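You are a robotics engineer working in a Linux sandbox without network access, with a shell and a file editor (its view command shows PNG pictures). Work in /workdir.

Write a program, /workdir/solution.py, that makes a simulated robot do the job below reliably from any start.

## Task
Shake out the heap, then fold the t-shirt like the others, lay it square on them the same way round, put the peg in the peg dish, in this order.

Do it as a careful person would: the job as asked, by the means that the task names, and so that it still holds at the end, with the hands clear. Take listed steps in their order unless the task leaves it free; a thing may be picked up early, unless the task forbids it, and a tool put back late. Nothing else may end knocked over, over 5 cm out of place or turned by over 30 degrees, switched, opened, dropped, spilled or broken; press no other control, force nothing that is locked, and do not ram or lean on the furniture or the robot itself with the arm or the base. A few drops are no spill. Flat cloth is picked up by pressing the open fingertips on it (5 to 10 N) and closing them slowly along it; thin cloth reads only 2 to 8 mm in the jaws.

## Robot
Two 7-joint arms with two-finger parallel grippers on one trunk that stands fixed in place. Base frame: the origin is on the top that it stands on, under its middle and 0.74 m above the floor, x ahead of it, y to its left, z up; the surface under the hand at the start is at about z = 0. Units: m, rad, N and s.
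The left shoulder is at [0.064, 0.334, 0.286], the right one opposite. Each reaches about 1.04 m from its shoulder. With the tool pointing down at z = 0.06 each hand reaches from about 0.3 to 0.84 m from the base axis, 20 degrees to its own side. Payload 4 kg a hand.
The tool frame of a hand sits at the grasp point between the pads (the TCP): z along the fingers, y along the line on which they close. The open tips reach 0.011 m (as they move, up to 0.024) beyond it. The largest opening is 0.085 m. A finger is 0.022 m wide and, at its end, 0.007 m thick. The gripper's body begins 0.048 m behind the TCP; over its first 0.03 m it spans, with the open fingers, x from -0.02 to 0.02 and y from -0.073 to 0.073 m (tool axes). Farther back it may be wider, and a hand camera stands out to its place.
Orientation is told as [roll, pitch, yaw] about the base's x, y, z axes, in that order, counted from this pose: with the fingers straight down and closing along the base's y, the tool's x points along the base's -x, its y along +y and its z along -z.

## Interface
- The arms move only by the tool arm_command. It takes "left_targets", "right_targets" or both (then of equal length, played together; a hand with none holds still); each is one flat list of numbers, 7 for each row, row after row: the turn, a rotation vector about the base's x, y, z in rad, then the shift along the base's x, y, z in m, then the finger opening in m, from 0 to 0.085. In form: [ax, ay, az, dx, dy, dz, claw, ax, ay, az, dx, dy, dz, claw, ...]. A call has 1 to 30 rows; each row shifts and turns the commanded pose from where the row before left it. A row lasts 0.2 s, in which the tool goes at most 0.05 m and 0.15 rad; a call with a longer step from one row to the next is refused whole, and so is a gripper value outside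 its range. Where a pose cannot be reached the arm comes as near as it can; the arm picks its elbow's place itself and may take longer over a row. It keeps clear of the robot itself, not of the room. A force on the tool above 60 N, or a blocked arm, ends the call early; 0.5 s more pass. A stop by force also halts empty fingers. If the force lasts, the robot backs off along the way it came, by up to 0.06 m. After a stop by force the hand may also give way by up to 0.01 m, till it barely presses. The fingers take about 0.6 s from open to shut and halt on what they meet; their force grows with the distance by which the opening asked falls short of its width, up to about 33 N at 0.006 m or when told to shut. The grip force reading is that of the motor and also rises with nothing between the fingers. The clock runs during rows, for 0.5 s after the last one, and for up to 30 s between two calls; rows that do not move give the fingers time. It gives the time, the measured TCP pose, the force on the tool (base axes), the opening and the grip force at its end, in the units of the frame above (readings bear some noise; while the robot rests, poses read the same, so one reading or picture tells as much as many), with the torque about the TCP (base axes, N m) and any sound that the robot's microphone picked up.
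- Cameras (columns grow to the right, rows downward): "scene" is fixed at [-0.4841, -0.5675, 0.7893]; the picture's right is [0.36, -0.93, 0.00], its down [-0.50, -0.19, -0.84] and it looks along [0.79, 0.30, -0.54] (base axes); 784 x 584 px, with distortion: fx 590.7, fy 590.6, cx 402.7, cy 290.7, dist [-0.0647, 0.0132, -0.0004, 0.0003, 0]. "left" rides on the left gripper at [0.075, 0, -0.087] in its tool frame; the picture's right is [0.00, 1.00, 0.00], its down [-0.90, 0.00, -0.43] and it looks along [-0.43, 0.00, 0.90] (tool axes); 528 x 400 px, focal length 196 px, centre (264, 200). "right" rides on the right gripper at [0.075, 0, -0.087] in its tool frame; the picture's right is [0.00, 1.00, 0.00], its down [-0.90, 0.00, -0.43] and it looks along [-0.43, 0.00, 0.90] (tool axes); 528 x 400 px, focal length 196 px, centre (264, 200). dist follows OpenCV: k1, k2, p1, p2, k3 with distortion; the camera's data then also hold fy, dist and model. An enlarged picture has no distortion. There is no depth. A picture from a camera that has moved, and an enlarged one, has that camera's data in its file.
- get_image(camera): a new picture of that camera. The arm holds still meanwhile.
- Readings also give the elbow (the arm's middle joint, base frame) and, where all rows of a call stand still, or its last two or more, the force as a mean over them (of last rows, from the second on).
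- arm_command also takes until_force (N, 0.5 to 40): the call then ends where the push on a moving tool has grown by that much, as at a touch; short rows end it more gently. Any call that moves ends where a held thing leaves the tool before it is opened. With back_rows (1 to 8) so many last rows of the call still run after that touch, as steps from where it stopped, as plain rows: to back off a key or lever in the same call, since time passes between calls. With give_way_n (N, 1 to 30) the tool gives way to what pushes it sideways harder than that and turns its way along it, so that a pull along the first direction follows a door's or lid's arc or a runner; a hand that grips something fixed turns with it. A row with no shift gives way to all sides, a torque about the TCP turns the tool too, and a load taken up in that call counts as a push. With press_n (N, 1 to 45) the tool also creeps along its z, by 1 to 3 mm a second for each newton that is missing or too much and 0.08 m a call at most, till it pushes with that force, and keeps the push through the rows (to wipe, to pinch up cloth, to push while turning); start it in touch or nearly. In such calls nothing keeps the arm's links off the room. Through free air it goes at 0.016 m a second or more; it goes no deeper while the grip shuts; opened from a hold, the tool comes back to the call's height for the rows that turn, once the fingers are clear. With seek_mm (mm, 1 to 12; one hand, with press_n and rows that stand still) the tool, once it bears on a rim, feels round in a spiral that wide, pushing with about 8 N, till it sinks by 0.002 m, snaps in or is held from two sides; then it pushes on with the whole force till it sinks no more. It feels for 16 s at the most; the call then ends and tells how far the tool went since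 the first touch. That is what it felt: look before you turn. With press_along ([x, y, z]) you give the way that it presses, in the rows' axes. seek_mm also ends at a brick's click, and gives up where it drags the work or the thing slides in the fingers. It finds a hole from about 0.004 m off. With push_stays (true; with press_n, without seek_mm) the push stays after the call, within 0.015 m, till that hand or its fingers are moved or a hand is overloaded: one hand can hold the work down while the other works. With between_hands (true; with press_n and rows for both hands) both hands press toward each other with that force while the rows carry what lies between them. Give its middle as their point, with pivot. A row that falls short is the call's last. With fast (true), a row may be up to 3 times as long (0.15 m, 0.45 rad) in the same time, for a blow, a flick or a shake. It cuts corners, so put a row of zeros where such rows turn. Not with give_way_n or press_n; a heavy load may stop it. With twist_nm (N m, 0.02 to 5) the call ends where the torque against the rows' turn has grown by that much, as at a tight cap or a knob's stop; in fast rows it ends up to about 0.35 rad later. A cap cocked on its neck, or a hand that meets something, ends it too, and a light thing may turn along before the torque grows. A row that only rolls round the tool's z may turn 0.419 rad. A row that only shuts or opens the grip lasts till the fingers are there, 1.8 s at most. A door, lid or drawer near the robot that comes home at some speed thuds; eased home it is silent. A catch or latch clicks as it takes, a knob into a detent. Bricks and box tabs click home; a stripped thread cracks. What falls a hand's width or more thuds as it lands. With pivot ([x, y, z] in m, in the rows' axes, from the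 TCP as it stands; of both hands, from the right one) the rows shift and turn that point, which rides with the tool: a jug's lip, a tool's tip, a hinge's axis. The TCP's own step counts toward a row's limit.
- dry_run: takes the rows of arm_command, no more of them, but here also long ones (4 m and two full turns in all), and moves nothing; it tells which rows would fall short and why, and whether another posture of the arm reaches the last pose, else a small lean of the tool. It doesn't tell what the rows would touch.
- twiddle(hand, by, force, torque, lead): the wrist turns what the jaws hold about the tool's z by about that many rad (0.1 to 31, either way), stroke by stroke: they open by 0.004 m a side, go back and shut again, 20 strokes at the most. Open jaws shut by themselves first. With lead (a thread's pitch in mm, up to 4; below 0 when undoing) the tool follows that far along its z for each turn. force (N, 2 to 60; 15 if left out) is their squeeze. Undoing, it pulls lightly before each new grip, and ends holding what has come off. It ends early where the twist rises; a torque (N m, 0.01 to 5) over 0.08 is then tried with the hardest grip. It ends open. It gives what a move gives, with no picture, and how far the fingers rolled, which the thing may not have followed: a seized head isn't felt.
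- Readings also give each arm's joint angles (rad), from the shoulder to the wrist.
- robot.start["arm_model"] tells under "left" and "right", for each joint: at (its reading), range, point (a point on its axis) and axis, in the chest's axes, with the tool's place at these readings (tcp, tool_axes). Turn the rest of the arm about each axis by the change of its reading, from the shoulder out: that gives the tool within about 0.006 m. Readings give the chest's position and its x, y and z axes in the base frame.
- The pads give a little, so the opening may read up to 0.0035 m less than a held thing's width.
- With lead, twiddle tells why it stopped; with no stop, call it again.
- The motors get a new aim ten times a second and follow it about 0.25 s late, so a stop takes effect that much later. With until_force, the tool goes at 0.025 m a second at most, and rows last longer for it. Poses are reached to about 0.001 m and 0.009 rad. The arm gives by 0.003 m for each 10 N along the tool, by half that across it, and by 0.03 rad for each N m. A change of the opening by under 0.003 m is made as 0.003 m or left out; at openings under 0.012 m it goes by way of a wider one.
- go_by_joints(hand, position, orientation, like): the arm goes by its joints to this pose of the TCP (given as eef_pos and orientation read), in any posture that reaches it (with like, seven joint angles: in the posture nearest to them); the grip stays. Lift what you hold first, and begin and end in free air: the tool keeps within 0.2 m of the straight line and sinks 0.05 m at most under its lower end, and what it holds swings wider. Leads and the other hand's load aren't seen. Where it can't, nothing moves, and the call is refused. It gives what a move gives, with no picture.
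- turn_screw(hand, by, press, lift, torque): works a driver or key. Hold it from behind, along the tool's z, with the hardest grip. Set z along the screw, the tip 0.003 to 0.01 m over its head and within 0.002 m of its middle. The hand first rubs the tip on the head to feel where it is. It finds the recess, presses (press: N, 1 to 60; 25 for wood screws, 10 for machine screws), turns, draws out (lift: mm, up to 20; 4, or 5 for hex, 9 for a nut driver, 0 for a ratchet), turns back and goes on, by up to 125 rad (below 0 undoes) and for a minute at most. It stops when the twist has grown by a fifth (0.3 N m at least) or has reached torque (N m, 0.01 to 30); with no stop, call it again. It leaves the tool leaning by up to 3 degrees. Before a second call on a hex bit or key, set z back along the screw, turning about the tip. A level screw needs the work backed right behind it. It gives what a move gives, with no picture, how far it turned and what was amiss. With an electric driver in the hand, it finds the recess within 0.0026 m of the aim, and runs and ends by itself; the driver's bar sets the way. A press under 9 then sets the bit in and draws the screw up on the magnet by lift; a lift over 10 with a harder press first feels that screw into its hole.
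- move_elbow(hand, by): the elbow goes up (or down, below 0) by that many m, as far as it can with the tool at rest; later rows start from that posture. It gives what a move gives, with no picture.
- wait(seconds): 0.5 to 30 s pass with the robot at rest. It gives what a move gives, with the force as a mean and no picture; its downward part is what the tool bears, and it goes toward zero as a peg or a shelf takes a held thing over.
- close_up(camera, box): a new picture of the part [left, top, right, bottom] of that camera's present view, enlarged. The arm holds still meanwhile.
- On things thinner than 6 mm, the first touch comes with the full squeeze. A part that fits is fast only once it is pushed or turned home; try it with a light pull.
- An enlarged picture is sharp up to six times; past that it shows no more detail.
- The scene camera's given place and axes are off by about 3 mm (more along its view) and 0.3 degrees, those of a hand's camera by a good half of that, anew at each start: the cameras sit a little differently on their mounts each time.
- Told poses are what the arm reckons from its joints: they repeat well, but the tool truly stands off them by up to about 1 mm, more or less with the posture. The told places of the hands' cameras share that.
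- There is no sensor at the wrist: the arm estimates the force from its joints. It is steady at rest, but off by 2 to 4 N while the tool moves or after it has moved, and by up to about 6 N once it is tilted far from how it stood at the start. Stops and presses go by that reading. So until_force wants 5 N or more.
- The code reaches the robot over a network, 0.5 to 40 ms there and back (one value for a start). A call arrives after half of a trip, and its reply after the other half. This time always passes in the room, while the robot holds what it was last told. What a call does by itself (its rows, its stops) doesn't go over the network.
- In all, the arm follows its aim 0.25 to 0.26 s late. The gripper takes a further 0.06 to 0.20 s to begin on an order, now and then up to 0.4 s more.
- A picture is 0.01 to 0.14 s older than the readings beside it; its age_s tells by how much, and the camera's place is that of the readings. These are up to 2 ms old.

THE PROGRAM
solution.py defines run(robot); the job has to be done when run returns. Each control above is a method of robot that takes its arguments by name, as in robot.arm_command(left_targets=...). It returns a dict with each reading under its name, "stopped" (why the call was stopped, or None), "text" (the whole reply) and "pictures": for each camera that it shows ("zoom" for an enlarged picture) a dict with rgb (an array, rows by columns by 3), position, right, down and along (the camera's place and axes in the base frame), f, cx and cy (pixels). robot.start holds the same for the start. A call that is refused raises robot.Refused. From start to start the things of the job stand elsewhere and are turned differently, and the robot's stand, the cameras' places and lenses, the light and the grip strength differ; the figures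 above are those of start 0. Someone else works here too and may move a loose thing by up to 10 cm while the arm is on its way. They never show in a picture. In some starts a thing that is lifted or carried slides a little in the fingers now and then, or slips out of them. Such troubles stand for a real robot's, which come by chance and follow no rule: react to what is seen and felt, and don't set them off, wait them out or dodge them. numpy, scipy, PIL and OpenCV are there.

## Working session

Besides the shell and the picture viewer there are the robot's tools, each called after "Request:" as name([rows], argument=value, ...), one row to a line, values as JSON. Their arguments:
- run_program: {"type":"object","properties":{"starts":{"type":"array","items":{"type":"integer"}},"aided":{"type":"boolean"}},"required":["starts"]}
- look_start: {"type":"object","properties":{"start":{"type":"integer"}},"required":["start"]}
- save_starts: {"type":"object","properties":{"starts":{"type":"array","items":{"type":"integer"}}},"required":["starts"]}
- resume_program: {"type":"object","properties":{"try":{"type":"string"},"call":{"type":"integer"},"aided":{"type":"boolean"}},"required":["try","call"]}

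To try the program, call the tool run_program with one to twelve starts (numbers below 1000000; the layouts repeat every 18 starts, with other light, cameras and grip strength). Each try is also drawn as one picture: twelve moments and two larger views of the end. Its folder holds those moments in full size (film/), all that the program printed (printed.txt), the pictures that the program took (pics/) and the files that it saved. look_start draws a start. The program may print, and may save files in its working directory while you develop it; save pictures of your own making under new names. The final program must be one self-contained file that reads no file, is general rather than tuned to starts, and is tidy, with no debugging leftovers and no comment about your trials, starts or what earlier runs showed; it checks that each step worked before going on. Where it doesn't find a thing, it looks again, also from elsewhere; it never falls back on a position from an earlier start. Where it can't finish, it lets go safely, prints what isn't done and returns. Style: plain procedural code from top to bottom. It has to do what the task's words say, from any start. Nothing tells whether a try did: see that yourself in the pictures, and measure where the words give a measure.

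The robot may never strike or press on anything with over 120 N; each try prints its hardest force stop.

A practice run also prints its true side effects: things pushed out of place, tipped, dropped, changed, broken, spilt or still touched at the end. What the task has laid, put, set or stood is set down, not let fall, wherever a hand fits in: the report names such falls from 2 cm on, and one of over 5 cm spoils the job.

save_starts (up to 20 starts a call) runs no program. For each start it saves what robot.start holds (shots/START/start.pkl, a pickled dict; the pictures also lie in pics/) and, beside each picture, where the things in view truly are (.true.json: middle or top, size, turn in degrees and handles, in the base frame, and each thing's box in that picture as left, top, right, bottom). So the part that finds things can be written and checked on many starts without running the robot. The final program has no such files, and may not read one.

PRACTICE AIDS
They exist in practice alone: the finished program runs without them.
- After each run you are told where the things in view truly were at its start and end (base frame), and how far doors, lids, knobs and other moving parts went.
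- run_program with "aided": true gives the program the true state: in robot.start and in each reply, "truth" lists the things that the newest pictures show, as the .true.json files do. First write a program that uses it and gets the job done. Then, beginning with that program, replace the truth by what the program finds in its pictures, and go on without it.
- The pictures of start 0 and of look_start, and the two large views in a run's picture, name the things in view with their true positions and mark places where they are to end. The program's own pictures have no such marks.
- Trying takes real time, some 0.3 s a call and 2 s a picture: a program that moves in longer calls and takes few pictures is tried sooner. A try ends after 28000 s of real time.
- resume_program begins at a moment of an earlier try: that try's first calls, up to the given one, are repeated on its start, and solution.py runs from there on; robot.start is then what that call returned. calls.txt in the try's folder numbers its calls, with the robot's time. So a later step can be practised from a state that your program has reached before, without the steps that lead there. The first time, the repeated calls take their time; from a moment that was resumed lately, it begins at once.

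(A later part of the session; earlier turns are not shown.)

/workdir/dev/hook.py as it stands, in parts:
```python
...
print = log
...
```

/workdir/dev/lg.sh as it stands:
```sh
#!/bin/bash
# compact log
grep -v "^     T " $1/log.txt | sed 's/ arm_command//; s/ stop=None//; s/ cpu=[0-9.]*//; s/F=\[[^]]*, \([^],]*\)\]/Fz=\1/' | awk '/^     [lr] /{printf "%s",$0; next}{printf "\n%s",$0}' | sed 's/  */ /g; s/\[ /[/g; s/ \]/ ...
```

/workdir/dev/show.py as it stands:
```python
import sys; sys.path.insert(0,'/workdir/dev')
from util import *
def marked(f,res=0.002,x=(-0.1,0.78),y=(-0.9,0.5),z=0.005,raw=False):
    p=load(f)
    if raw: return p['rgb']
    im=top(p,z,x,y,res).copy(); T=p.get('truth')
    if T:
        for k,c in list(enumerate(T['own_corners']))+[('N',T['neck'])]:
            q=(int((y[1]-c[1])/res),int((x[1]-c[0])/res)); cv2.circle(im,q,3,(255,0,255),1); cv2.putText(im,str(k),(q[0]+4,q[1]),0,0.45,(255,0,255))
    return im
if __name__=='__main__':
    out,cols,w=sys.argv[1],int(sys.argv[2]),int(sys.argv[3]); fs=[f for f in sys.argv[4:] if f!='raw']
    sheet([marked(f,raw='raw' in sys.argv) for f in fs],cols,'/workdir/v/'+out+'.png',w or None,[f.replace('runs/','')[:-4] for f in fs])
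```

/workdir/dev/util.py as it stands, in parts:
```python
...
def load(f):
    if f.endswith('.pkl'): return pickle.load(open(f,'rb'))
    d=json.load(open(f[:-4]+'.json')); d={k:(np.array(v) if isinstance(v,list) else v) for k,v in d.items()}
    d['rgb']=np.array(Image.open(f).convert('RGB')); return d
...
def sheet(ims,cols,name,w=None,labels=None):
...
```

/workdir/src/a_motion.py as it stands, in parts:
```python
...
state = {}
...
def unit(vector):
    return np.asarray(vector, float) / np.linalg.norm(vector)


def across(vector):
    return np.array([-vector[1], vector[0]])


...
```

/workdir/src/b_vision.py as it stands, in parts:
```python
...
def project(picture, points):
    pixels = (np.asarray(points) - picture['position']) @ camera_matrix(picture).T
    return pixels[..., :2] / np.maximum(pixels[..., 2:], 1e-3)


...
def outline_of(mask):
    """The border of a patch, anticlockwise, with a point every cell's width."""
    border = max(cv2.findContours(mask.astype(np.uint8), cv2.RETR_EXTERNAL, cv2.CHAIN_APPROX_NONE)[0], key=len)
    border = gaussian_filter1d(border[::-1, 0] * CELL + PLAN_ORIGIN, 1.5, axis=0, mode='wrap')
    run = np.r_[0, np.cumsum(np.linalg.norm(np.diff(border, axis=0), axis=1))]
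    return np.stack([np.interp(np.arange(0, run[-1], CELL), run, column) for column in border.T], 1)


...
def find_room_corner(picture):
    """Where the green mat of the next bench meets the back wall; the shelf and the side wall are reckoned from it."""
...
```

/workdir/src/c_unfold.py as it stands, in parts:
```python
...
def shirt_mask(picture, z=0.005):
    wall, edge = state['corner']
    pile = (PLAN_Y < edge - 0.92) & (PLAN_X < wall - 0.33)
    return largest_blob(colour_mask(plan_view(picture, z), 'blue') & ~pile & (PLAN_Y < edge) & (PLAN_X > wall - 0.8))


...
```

View /workdir/v/a.png

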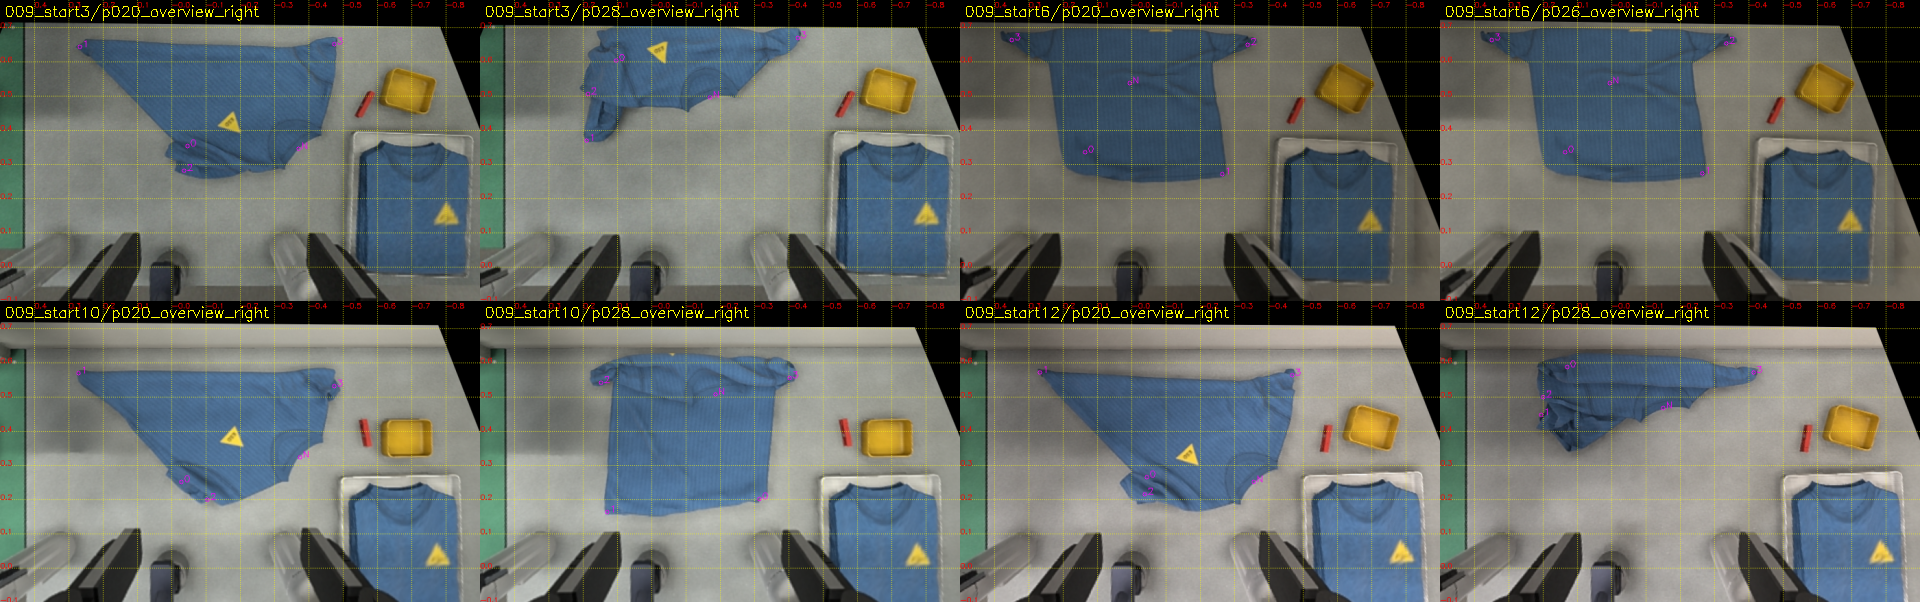

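View /workdir/v/b.png

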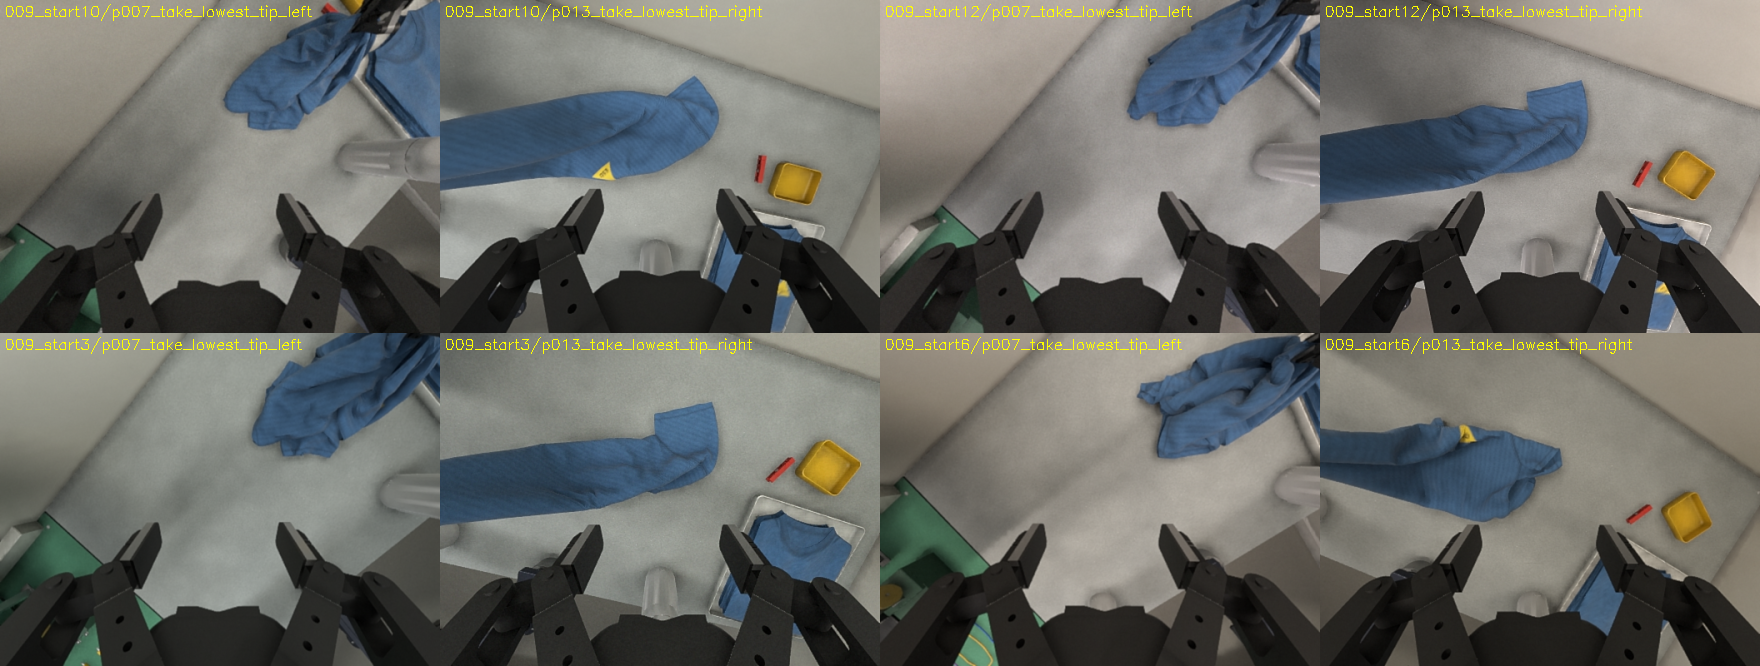

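```bash
cd /workdir; dev/lg.sh runs/009_start6 | cut -c1-150; python - <<'E'
import sys; sys.path.insert(0,'dev')
from show import *
fs=['runs/009_start3/p021_look_rightz.pkl','runs/009_start3/p029_look_rightz.pkl','runs/009_start12/p021_look_rightz.pkl','runs/009_start10/p021_look_rightz.pkl']
for f in fs: print(load(f)['truth'])
sheet([marked(f,0.001,(0.15,0.72),(-0.5,0.3),0.002) for f in fs],2,'v/a.png')
E
```

```text
#1 [3s t=2.2] begin rows=8 l [0.36 0. 0.359] o=[-0.01 -0. 1.56] Fz=-0.2 w=0.0851 f=0.0 q=[1.07 0.32 0.37 1.31 -0.12 1.53 0.87] r [0.361 -0.5 0.36] o=[
#2 [7s t=4.7] take_heap>overview rows=5 l [0.191 0.12 0.38] o=[-0.22 0.09 1.99] Fz=0.4 w=0.0851 f=0.1 q=[1.18 -0.02 0.31 1.67 -0.11 1.7 0.28] r [0.33 
#3 [8s t=0.0] get_image take_heap>overview>photograph 
#4 [52s t=11.0] take_heap rows=13 r [0.176 -0.056 0.1] o=[-0.04 -0.01 4.32] Fz=1.1 w=0.0088 f=5.4 q=[1.21 0.35 0.1 2.26 -0.13 0.56 0.17]
#5 [99s t=16.3] draw_out>take_lowest_tip rows=17 l [0.189 0.12 0.38] o=[-0.07 -0.31 2.] Fz=-0.6 w=0.0851 f=0.1 q=[1.17 -0.33 0.33 1.92 -0.16 1.36 0.32
#6 [136s t=19.4] draw_out>take_lowest_tip rows=12 l [0.371 0.091 0.36] o=[0.21 -0.14 2.48] Fz=-1.6 w=0.0851 f=0.1 q=[0.97 0. 0.3 1.72 0.02 1.17 -0.02]
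#7 [137s t=0.0] get_image draw_out>take_lowest_tip>photograph 
#8 [177s t=22.7] draw_out>take_lowest_tip>pinch rows=11 l [0.488 -0.145 0.021] o=[-0.09 -0.33 1.3] Fz=3.8 w=0.0605 f=0.7 q=[0.55 1.01 -0.28 1.28 -0.12
#9 [255s t=30.2] draw_out>take_lowest_tip>pinch rows=9 l [0.489 -0.145 0.028] o=[-0.09 -0.33 1.3] Fz=0.4 w=0.0077 f=5.0 q=[0.55 1. -0.28 1.28 -0.12 0.
#10 [276s t=31.9] draw_out>let_go rows=6 r [0.359 -0.304 0.218] o=[0.03 -0.18 4.02] Fz=-0.1 w=0.0504 f=0.1 q=[0.67 0.1 0.45 2.09 0.16 0.97 0.57]
#11 [358s t=38.4] draw_out>take_lowest_tip rows=21 l [0.47 -0.174 0.88] o=[1.08 -1.19 1.69] Fz=-2.1 w=0.0049 f=42.1 q=[1.03 0.18 0.14 0.82 0.11 0.54 0
#12 [386s t=42.0] draw_out>take_lowest_tip rows=14 l [0.27 0.178 0.377] o=[0.01 0. 1.69] Fz=0.2 w=0.0049 f=41.6 q=[0.97 -0.15 0.27 1.77 0.05 1.51 0.74
#13 [387s t=0.0] get_image draw_out>take_lowest_tip>photograph 
#14 [412s t=44.9] draw_out>take_lowest_tip>pinch rows=12 r [0.47 -0.175 0.021] o=[-0.06 0.1 2.09] Fz=6.6 w=0.0609 f=1.7 q=[0.41 0.74 0.2 1.87 -0.44 0.
#15 [443s t=48.3] draw_out>take_lowest_tip>pinch rows=9 r [0.47 -0.175 0.028] o=[-0.06 0.11 2.08] Fz=4.7 w=0.0059 f=26.0 q=[0.42 0.73 0.21 1.86 -0.43 
#16 [489s t=52.2] draw_out>lay_out rows=15 l [0.262 0.236 0.5] o=[0.13 -0.09 1.7] Fz=-2.0 w=0.0049 f=42.2 q=[0.96 -0.31 0.31 1.48 0.11 1.81 0.83] r [0
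#17 [535s t=55.8] draw_out>lay_out rows=14 l [0.653 0.345 0.032] o=[0.02 0.55 1.57] Fz=4.4 w=0.0049 f=41.7 q=[0.44 1.06 0.41 1.24 0.2 0.99 1.24] r [0.
#18 [551s t=57.5] draw_out>lay_out>let_go rows=6 l [0.651 0.322 0.076] o=[0.02 0.53 1.57] Fz=-0.2 w=0.05 f=0.0 q=[0.48 1. 0.42 1.21 0.21 1.08 1.24] r 
#19 [555s t=59.6] look>overview rows=7 l [0.189 0.12 0.38] o=[-0.31 -0. 1.99] Fz=-1.3 w=0.0847 f=0.1 q=[0.99 -0.03 0.22 1.7 -0.2 1.69 0.39] r [0.33 -0
#20 [556s t=0.0] get_image look>overview>photograph 
#21 [557s t=0.0] close_up look>enlarge 
area 0.221164 0.9837991537055146 [0.271 -0.27] [0.994 0.106]
#22 [565s t=63.0] open_out>pinch rows=12 l [0.313 -0.281 0.021] o=[0.02 -0.19 1.68] Fz=0.2 w=0.0609 f=0.4 q=[1.21 1. 0.14 1.22 -0.27 0.77 0.49] r [0.6
#23 [592s t=66.5] open_out>pinch rows=9 l [0.312 -0.281 0.028] o=[0.01 -0.19 1.68] Fz=-0.6 w=0.0 f=34.3 q=[1.22 0.99 0.16 1.22 -0.3 0.78 0.51] r [0.65
SETBACK the left hand has no cloth
#24 [601s t=68.2] let_go rows=6 l [0.312 -0.271 0.08] o=[0.01 -0.19 1.68] Fz=-2.1 w=0.0497 f=0.0 q=[1.22 0.9 0.17 1.23 -0.28 0.86 0.5] r [0.657 -0.333
#25 [605s t=71.2] look>overview rows=7 l [0.19 0.119 0.38] o=[-0.19 0.1 2.] Fz=0.1 w=0.0851 f=0.0 q=[1.16 -0.02 0.24 1.67 -0.08 1.69 0.23] r [0.332 -0
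#26 [605s t=0.0] get_image look>overview>photograph 
#27 [606s t=0.0] close_up look>enlarge 
{'name': 'blue work t-shirt', 'centre': [0.505, -0.142, 0.008], 'corners': [[0.284, -0.009, 0.006], [0.383, -0.428, 0.007], [0.673, -0.474, 0.002], [0.667, 0.248, 0.006]], 'top_z': 0.035, 'own_corners': [[0.353, -0.047, 0.002], [0.644, 0.266, 0.002], [0.281, -0.037, 0.001], [0.652, -0.475, 0.011]], 'lies_open': 0.58, 'neck': [0.346, -0.37, 0.002]}
{'name': 'blue work t-shirt', 'centre': [0.595, -0.05, 0.015], 'corners': [[0.369, 0.189, 0.006], [0.66, -0.432, 0.002], [0.681, -0.42, 0.024], [0.629, 0.179, 0.008]], 'top_z': 0.048, 'own_corners': [[0.603, 0.104, 0.029], [0.369, 0.189, 0.006], [0.506, 0.185, 0.01], [0.668, -0.427, 0.016]], 'lies_open': 0.36, 'neck': [0.495, -0.17, 0.002]}
{'name': 'blue work t-shirt', 'centre': [0.414, -0.136, 0.008], 'corners': [[0.207, 0.007, 0.008], [0.186, -0.313, 0.008], [0.585, -0.468, 0.003], [0.58, 0.262, 0.03]], 'top_z': 0.039, 'own_corners': [[0.265, -0.045, 0.002], [0.571, 0.266, 0.012], [0.215, -0.038, 0.001], [0.562, -0.469, 0.009]], 'lies_open': 0.58, 'neck': [0.251, -0.357, 0.002]}
{'name': 'blue work t-shirt', 'centre': [0.436, -0.139, 0.008], 'corners': [[0.237, -0.017, 0.003], [0.25, -0.341, 0.002], [0.571, -0.462, 0.029], [0.569, 0.271, 0.008]], 'top_z': 0.04, 'own_corners': [[0.251, -0.028, 0.002], [0.569, 0.271, 0.008], [0.2, -0.104, 0.014], [0.532, -0.474, 0.014]], 'lies_open': 0.56, 'neck': [0.324, -0.374, 0.002]}
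```

View /workdir/v/a.png

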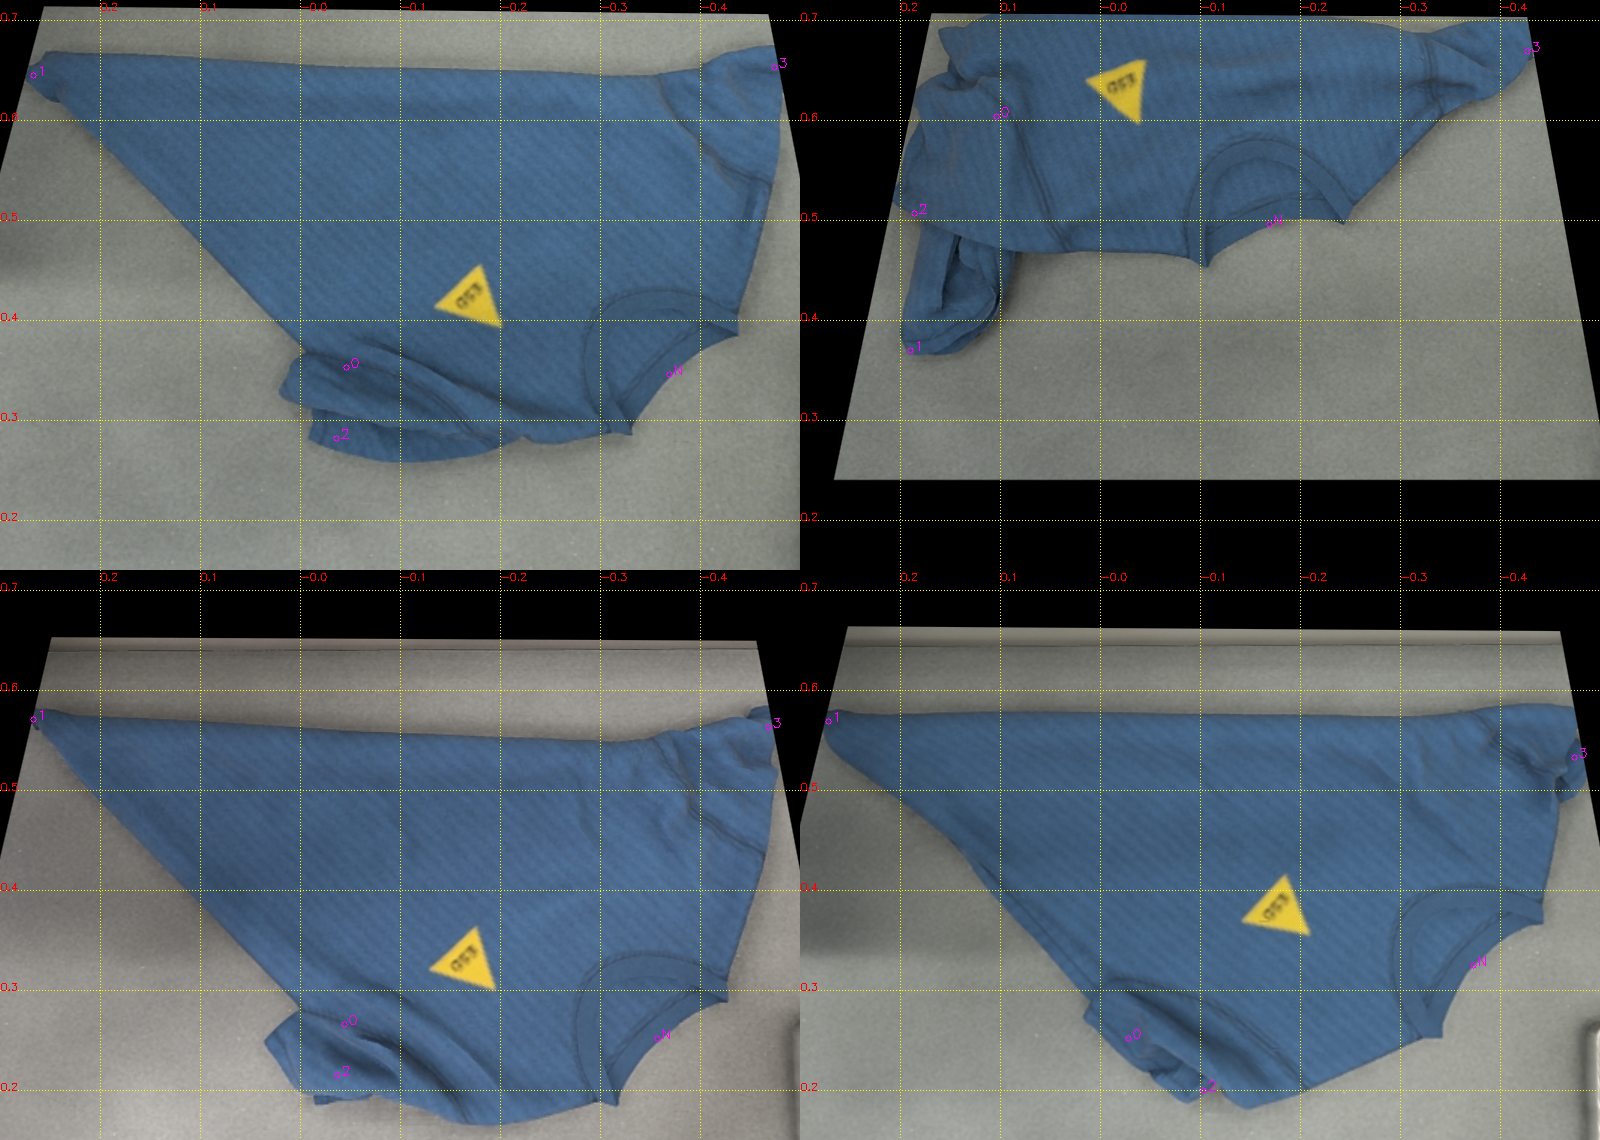

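```bash
cd /workdir; cat > dev/t2.py <<'E'
import sys; sys.path.insert(0,'/workdir/dev'); from util import *
exec(''.join(open('/workdir/src/'+f).read() for f in ('a_motion.py','b_vision.py','c_unfold.py')))
np.set_printoptions(precision=3,suppress=True)
def turning(border, steps):
    before, after = border - np.roll(border, steps, 0), np.roll(border, -steps, 0) - border
    return np.arctan2(before[:, 0] * after[:, 1] - before[:, 1] * after[:, 0], (before * after).sum(1))
def corners_of(border, steps, least):
    turn = turning(border, steps)
    return np.flatnonzero((turn > least) & (turn >= np.max([np.roll(turn, k) for k in range(-steps, steps + 1)], 0)))
def find_collar(border):
    tips, turn = corners_of(border, 6, 0.45), turning(border, 6)
    out=[]
    for first in tips:
        for last in tips:
            steps = (last - first) % len(border)
            width = np.linalg.norm(border[last] - border[first])
            if not (60 < steps < 100 and 0.115 < width < 0.16): continue
            middle, down = (border[first] + border[last]) / 2, across(unit(border[last] - border[first]))
            arc = np.roll(border, -first, 0)[:steps + 1] - middle
            misfit = np.sqrt(np.mean((arc @ down - 0.017 * (1 - (2 * arc @ across(down) / width) ** 2)) ** 2))
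            sh=(border[[first-30,(last+30)%len(border)]]-middle)
            out.append((round(misfit,4), round(width,3), turn[[first,last]], middle, down, sh@down, sh@across(down)))
    return sorted(out,key=lambda o:o[0])
tiles=[]
for f in sorted(glob.glob('runs/00[89]*/p*overview*')+glob.glob('runs/009*/p*z.pkl')):
    if 'p003' in f: continue
    p=load(f); state['corner']=p['corner']; m=shirt_mask(p); b=outline_of(m)
    print(f,p['truth']['neck'])
    for c in find_collar(b)[:2]:
        print('    ',*c)
        if c[0]<0.005 and np.linalg.norm(c[3]-p['truth']['neck'][:2])<0.04:
            A,B=np.meshgrid(np.arange(-0.03,0.3,0.001),np.arange(-0.16,0.16,0.001),indexing='ij')
            P=c[3]+A[...,None]*c[4]+B[...,None]*across(c[4]); uv=project(p,np.dstack([P,0*A+0.003])).astype('f4')
            t=cv2.remap(p['rgb'],uv[...,0],uv[...,1],1).astype(float); g=t[...,2]; g=np.clip(128+4*(g-cv2.GaussianBlur(g,(0,0),10)),0,255)
            g=np.dstack([g]*3).astype('u1'); g[30::50,::4]=(255,0,0); g[::4,10::50]=(255,0,0); tiles.append(g)
sheet(tiles,5,'v/a.png')
E
python dev/t2.py
```

```text
runs/008_start0/p020_overview_right.pkl [0.446, 0.186, 0.002]
     0.0011 0.147 [0.989 1.186] [0.438 0.197] [ 0.54  -0.842] [0.025 0.032] [ 0.127 -0.123]
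     0.0095 0.127 [1.911 0.989] [0.562 0.251] [ 0.216 -0.976] [0.056 0.035] [ 0.056 -0.111]
runs/008_start1/p026_overview_right.pkl [0.552, 0.279, 0.002]
     0.01 0.157 [0.981 1.085] [ 0.308 -0.129] [ 0.981 -0.194] [0.005 0.058] [ 0.137 -0.094]
runs/008_start4/p020_overview_right.pkl [0.456, 0.197, 0.002]
     0.0079 0.139 [1.183 0.741] [0.568 0.273] [ 0.033 -0.999] [0.057 0.052] [ 0.07  -0.096]
     0.0093 0.151 [0.741 1.131] [0.441 0.222] [ 0.648 -0.762] [0.04  0.018] [ 0.12  -0.132]
runs/008_start9/p020_overview_right.pkl [0.442, -0.097, 0.006]
     0.0243 0.119 [1.119 0.481] [ 0.58  -0.407] [-0.987  0.158] [0.039 0.011] [ 0.015 -0.119]
runs/009_start10/p020_overview_right.pkl [0.324, -0.374, 0.002]
     0.0024 0.152 [0.954 1.171] [ 0.313 -0.386] [0.671 0.741] [0.028 0.032] [ 0.129 -0.126]
     0.0165 0.128 [0.974 0.62 ] [ 0.232 -0.037] [ 0.78  -0.626] [0.023 0.028] [ 0.114 -0.104]
runs/009_start10/p021_look_rightz.pkl [0.324, -0.374, 0.002]
     0.0034 0.153 [1.2   1.216] [ 0.313 -0.388] [0.665 0.747] [0.029 0.033] [ 0.128 -0.126]
     0.0041 0.151 [1.216 0.6  ] [ 0.442 -0.462] [0.294 0.956] [0.041 0.026] [ 0.118 -0.127]
runs/009_start10/p028_overview_right.pkl [0.507, -0.188, 0.006]
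runs/009_start10/p029_look_rightz.pkl [0.507, -0.188, 0.006]
runs/009_start12/p020_overview_right.pkl [0.251, -0.357, 0.002]
     0.0012 0.149 [1.092 1.02 ] [ 0.242 -0.367] [0.731 0.683] [0.032 0.032] [ 0.124 -0.124]
runs/009_start12/p021_look_rightz.pkl [0.251, -0.357, 0.002]
     0.0006 0.15 [1.32  1.141] [ 0.24  -0.368] [0.729 0.684] [0.033 0.033] [ 0.123 -0.124]
runs/009_start12/p028_overview_right.pkl [0.467, -0.15, 0.002]
     0.0006 0.146 [1.024 0.884] [ 0.45  -0.154] [0.962 0.274] [0.013 0.029] [ 0.126 -0.125]
     0.0128 0.157 [1.062 0.501] [0.518 0.209] [ 0.029 -1.   ] [0.057 0.019] [ 0.094 -0.114]
runs/009_start12/p029_look_rightz.pkl [0.467, -0.15, 0.002]
     0.0012 0.147 [1.141 1.077] [ 0.449 -0.155] [0.962 0.271] [0.015 0.03 ] [ 0.126 -0.125]
     0.0128 0.159 [0.998 0.754] [0.518 0.21 ] [ 0.01 -1.  ] [0.057 0.021] [ 0.095 -0.115]
runs/009_start3/p020_overview_right.pkl [0.346, -0.37, 0.002]
     0.0035 0.145 [0.944 0.959] [ 0.34 -0.38] [0.737 0.676] [0.032 0.033] [ 0.123 -0.122]
runs/009_start3/p021_look_rightz.pkl [0.346, -0.37, 0.002]
     0.0029 0.146 [1.185 1.023] [ 0.338 -0.38 ] [0.735 0.678] [0.034 0.034] [ 0.121 -0.122]
runs/009_start3/p028_overview_right.pkl [0.495, -0.17, 0.002]
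     0.0014 0.145 [1.166 0.946] [ 0.479 -0.174] [0.953 0.304] [0.028 0.03 ] [ 0.124 -0.124]
     0.0099 0.155 [1.151 0.9  ] [0.447 0.197] [ 0.112 -0.994] [0.025 0.057] [ 0.131 -0.075]
runs/009_start3/p029_look_rightz.pkl [0.495, -0.17, 0.002]
     0.0019 0.142 [1.13  1.061] [ 0.477 -0.174] [0.955 0.296] [0.028 0.031] [ 0.123 -0.122]
     0.0104 0.154 [0.897 0.876] [0.444 0.195] [ 0.108 -0.994] [0.021 0.058] [ 0.132 -0.073]
runs/009_start6/p020_overview_right.pkl [0.538, 0.006, 0.002]
runs/009_start6/p021_look_rightz.pkl [0.538, 0.006, 0.002]
runs/009_start6/p026_overview_right.pkl [0.538, 0.006, 0.002]
runs/009_start6/p027_look_rightz.pkl [0.538, 0.006, 0.002]
```

View /workdir/v/a.png

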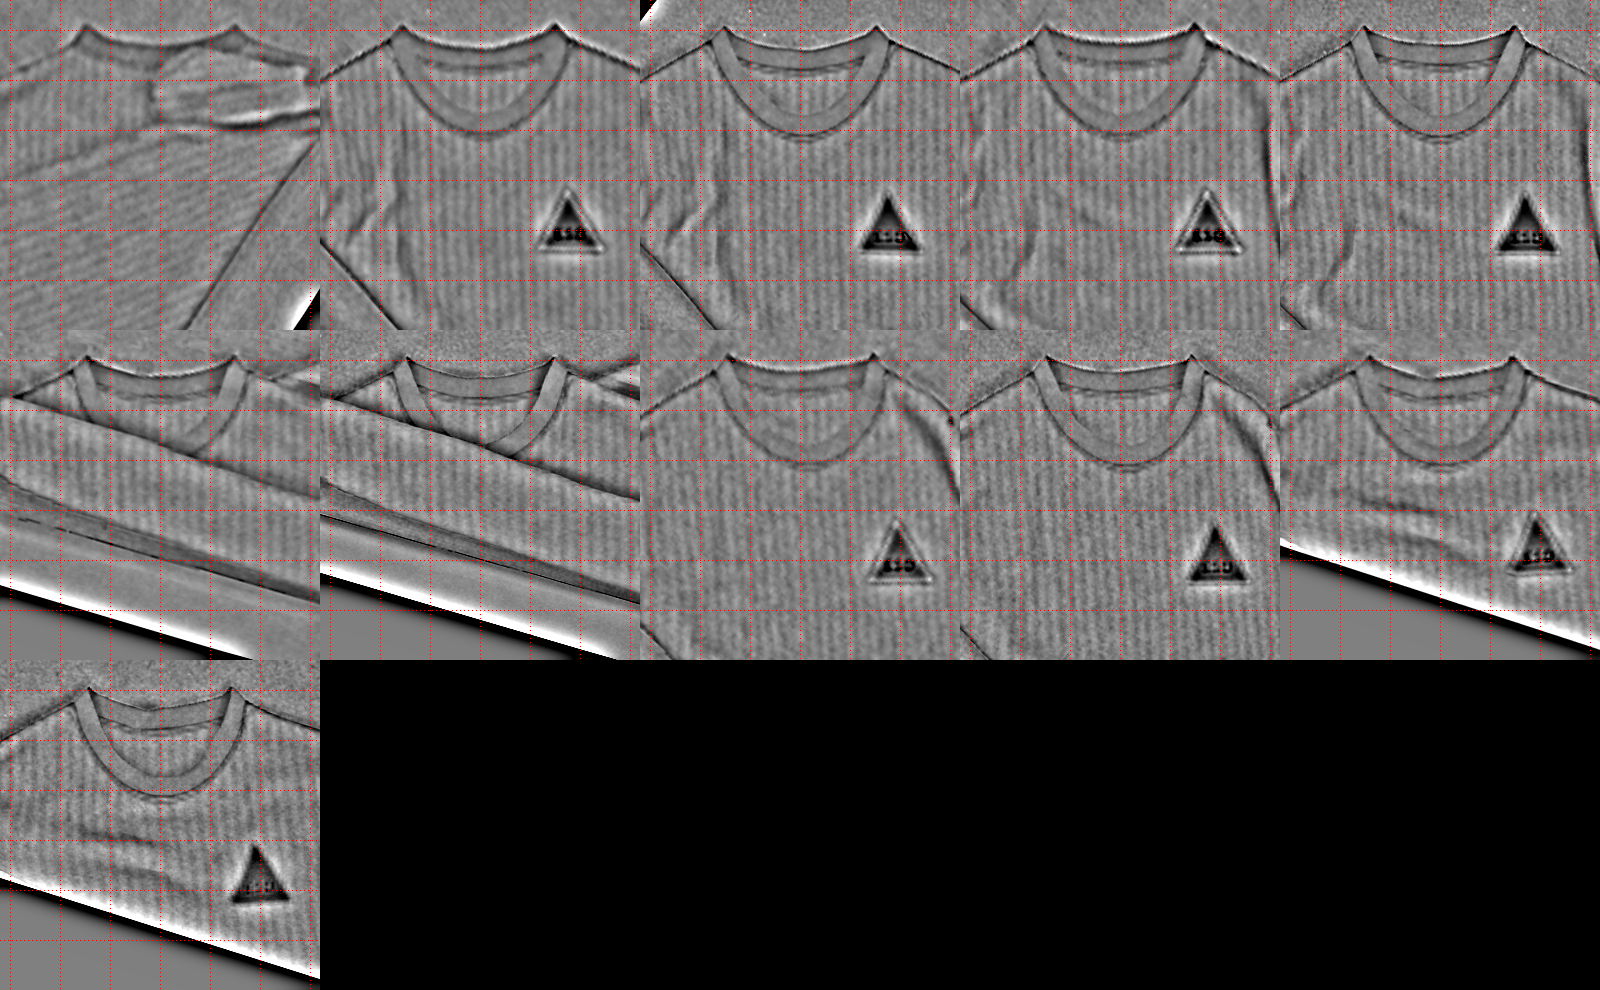

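```bash
cd /workdir; cat > dev/t3.py <<'E'
import sys; sys.path.insert(0,'/workdir/dev'); from util import *
exec(''.join(open('/workdir/src/'+f).read() for f in ('a_motion.py','b_vision.py','c_unfold.py')))
np.set_printoptions(precision=3,suppress=True,linewidth=200)
for n in range(18):
    s=pickle.load(open(f'shots/{n}/start.pkl','rb')); c=find_room_corner(s['pictures']['left'])
    T={}
    for f in glob.glob(f'shots/{n}/**/*.true.json',recursive=True):
        d=json.load(open(f)); d=d if isinstance(d,list) else next(v for v in d.values() if isinstance(v,list))
        for t in d: T.setdefault(t['name'],t)
    if n==0: print(T)
    if c is None: print(n,None); continue
    def cs(t):
        a=np.radians(t['turn']) if 'turn' in t else np.radians(t.get('turn_deg',0)); u=np.array([np.cos(a),np.sin(a)]); m=np.array(t.get('centre',t.get('top')))[:2]
        return np.array([m+i*u*t['size'][0]/2+j*across(u)*t['size'][1]/2 for i in (-1,1) for j in (-1,1)])-c
    out=[n,c]
    for k in ('shirt tray','peg','laundry tote'):
        if k in T and 'size' in T[k]:
            q=cs(T[k]); out+=[k,q[np.argmax(q@([0.3,1] if k!='laundry tote' else [-0.1,-1]))]]
    print(*out)
E
python dev/t3.py
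```

```text
{'blue work t-shirt': {'name': 'blue work t-shirt', 'centre': [0.169, -0.135, 0.041], 'corners': [[0.07, -0.071, 0.008], [0.093, -0.264, 0.009], [0.271, -0.205, 0.009], [0.234, -0.051, 0.06]], 'top_z': 0.132, 'own_corners': [[0.074, -0.147, 0.009], [0.177, -0.113, 0.001], [0.082, -0.242, 0.008], [0.095, -0.071, 0.001]], 'lies_open': 0.12, 'neck': [0.275, -0.169, 0.004], 'box': [240, 350, 353, 482]}, 'peg': {'name': 'peg', 'centre': [0.498, -0.551, 0.009], 'size': [0.014, 0.08, 0.018], 'yaw': 123.0, 'tilt': 0, 'foot_top_z': [0.0, 0.018], 'box': [556, 356, 580, 388]}, 'peg dish': {'name': 'peg dish', 'top': [0.485, -0.714, 0.004], 'size': [0.119, 0.099], 'yaw': -112.0}, 'laundry tote': {'name': 'laundry tote', 'centre': [0.517, 0.355, 0.423], 'size': [0.31, 0.24, 0.085], 'yaw': -95.0, 'tilt': 0, 'foot_top_z': [0.38, 0.465], 'box': [98, 82, 262, 166]}, 'folded work t-shirt': {'name': 'folded work t-shirt', 'centre': [0.164, -0.662, 0.033], 'size': [0.286, 0.372, 0.02], 'yaw': -92.0, 'tilt': 0, 'foot_top_z': [0.024, 0.043], 'box': [498, 418, 711, 599]}, 'shirt tray': {'name': 'shirt tray', 'centre': [0.169, -0.661, 0.013], 'size': [0.335, 0.4, 0.026], 'yaw': -92.0, 'tilt': 0, 'foot_top_z': [0.0, 0.026], 'box': [467, 399, 731, 599]}}
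0 [0.736 0.427] shirt tray [-0.399 -0.888] peg [-0.231 -0.938] laundry tote [-0.374 -0.192]
1 [0.74  0.535] shirt tray [-0.401 -0.91 ] peg [-0.296 -0.96 ]
2 [0.74  0.485] shirt tray [-0.393 -0.908] peg [-0.214 -0.984]
3 [0.738 0.427] shirt tray [-0.38  -0.902] peg [-0.257 -0.945] laundry tote [-0.383 -0.192]
4 [0.742 0.427] shirt tray [-0.4   -0.887] peg [-0.281 -0.939] laundry tote [-0.355 -0.196]
5 [0.742 0.477] peg [-0.286 -0.994]
6 [0.742 0.537] shirt tray [-0.401 -0.911] peg [-0.277 -0.973]
7 [0.742 0.433] shirt tray [-0.405 -0.885] peg [-0.256 -0.99 ]
8 [0.738 0.531] shirt tray [-0.392 -0.896] peg [-0.291 -0.987]
9 [0.644 0.431] peg [-0.247 -0.992] laundry tote [-0.396 -0.187]
10 [0.642 0.429] peg [-0.242 -0.951] laundry tote [-0.374 -0.195]
11 [0.74  0.429] shirt tray [-0.387 -0.879] peg [-0.266 -0.966]
12 [0.644 0.431] peg [-0.257 -0.954] laundry tote [-0.384 -0.196]
13 [0.74  0.481] shirt tray [-0.393 -0.881] peg [-0.235 -0.944] laundry tote [-0.385 -0.196]
14 [0.688 0.423] shirt tray [-0.399 -0.871] peg [-0.31  -0.936] laundry tote [-0.37  -0.188]
15 None
16 [0.638 0.429] peg [-0.27  -0.944]
17 [0.64  0.425] peg [-0.252 -0.945] laundry tote [-0.379 -0.19 ]
```

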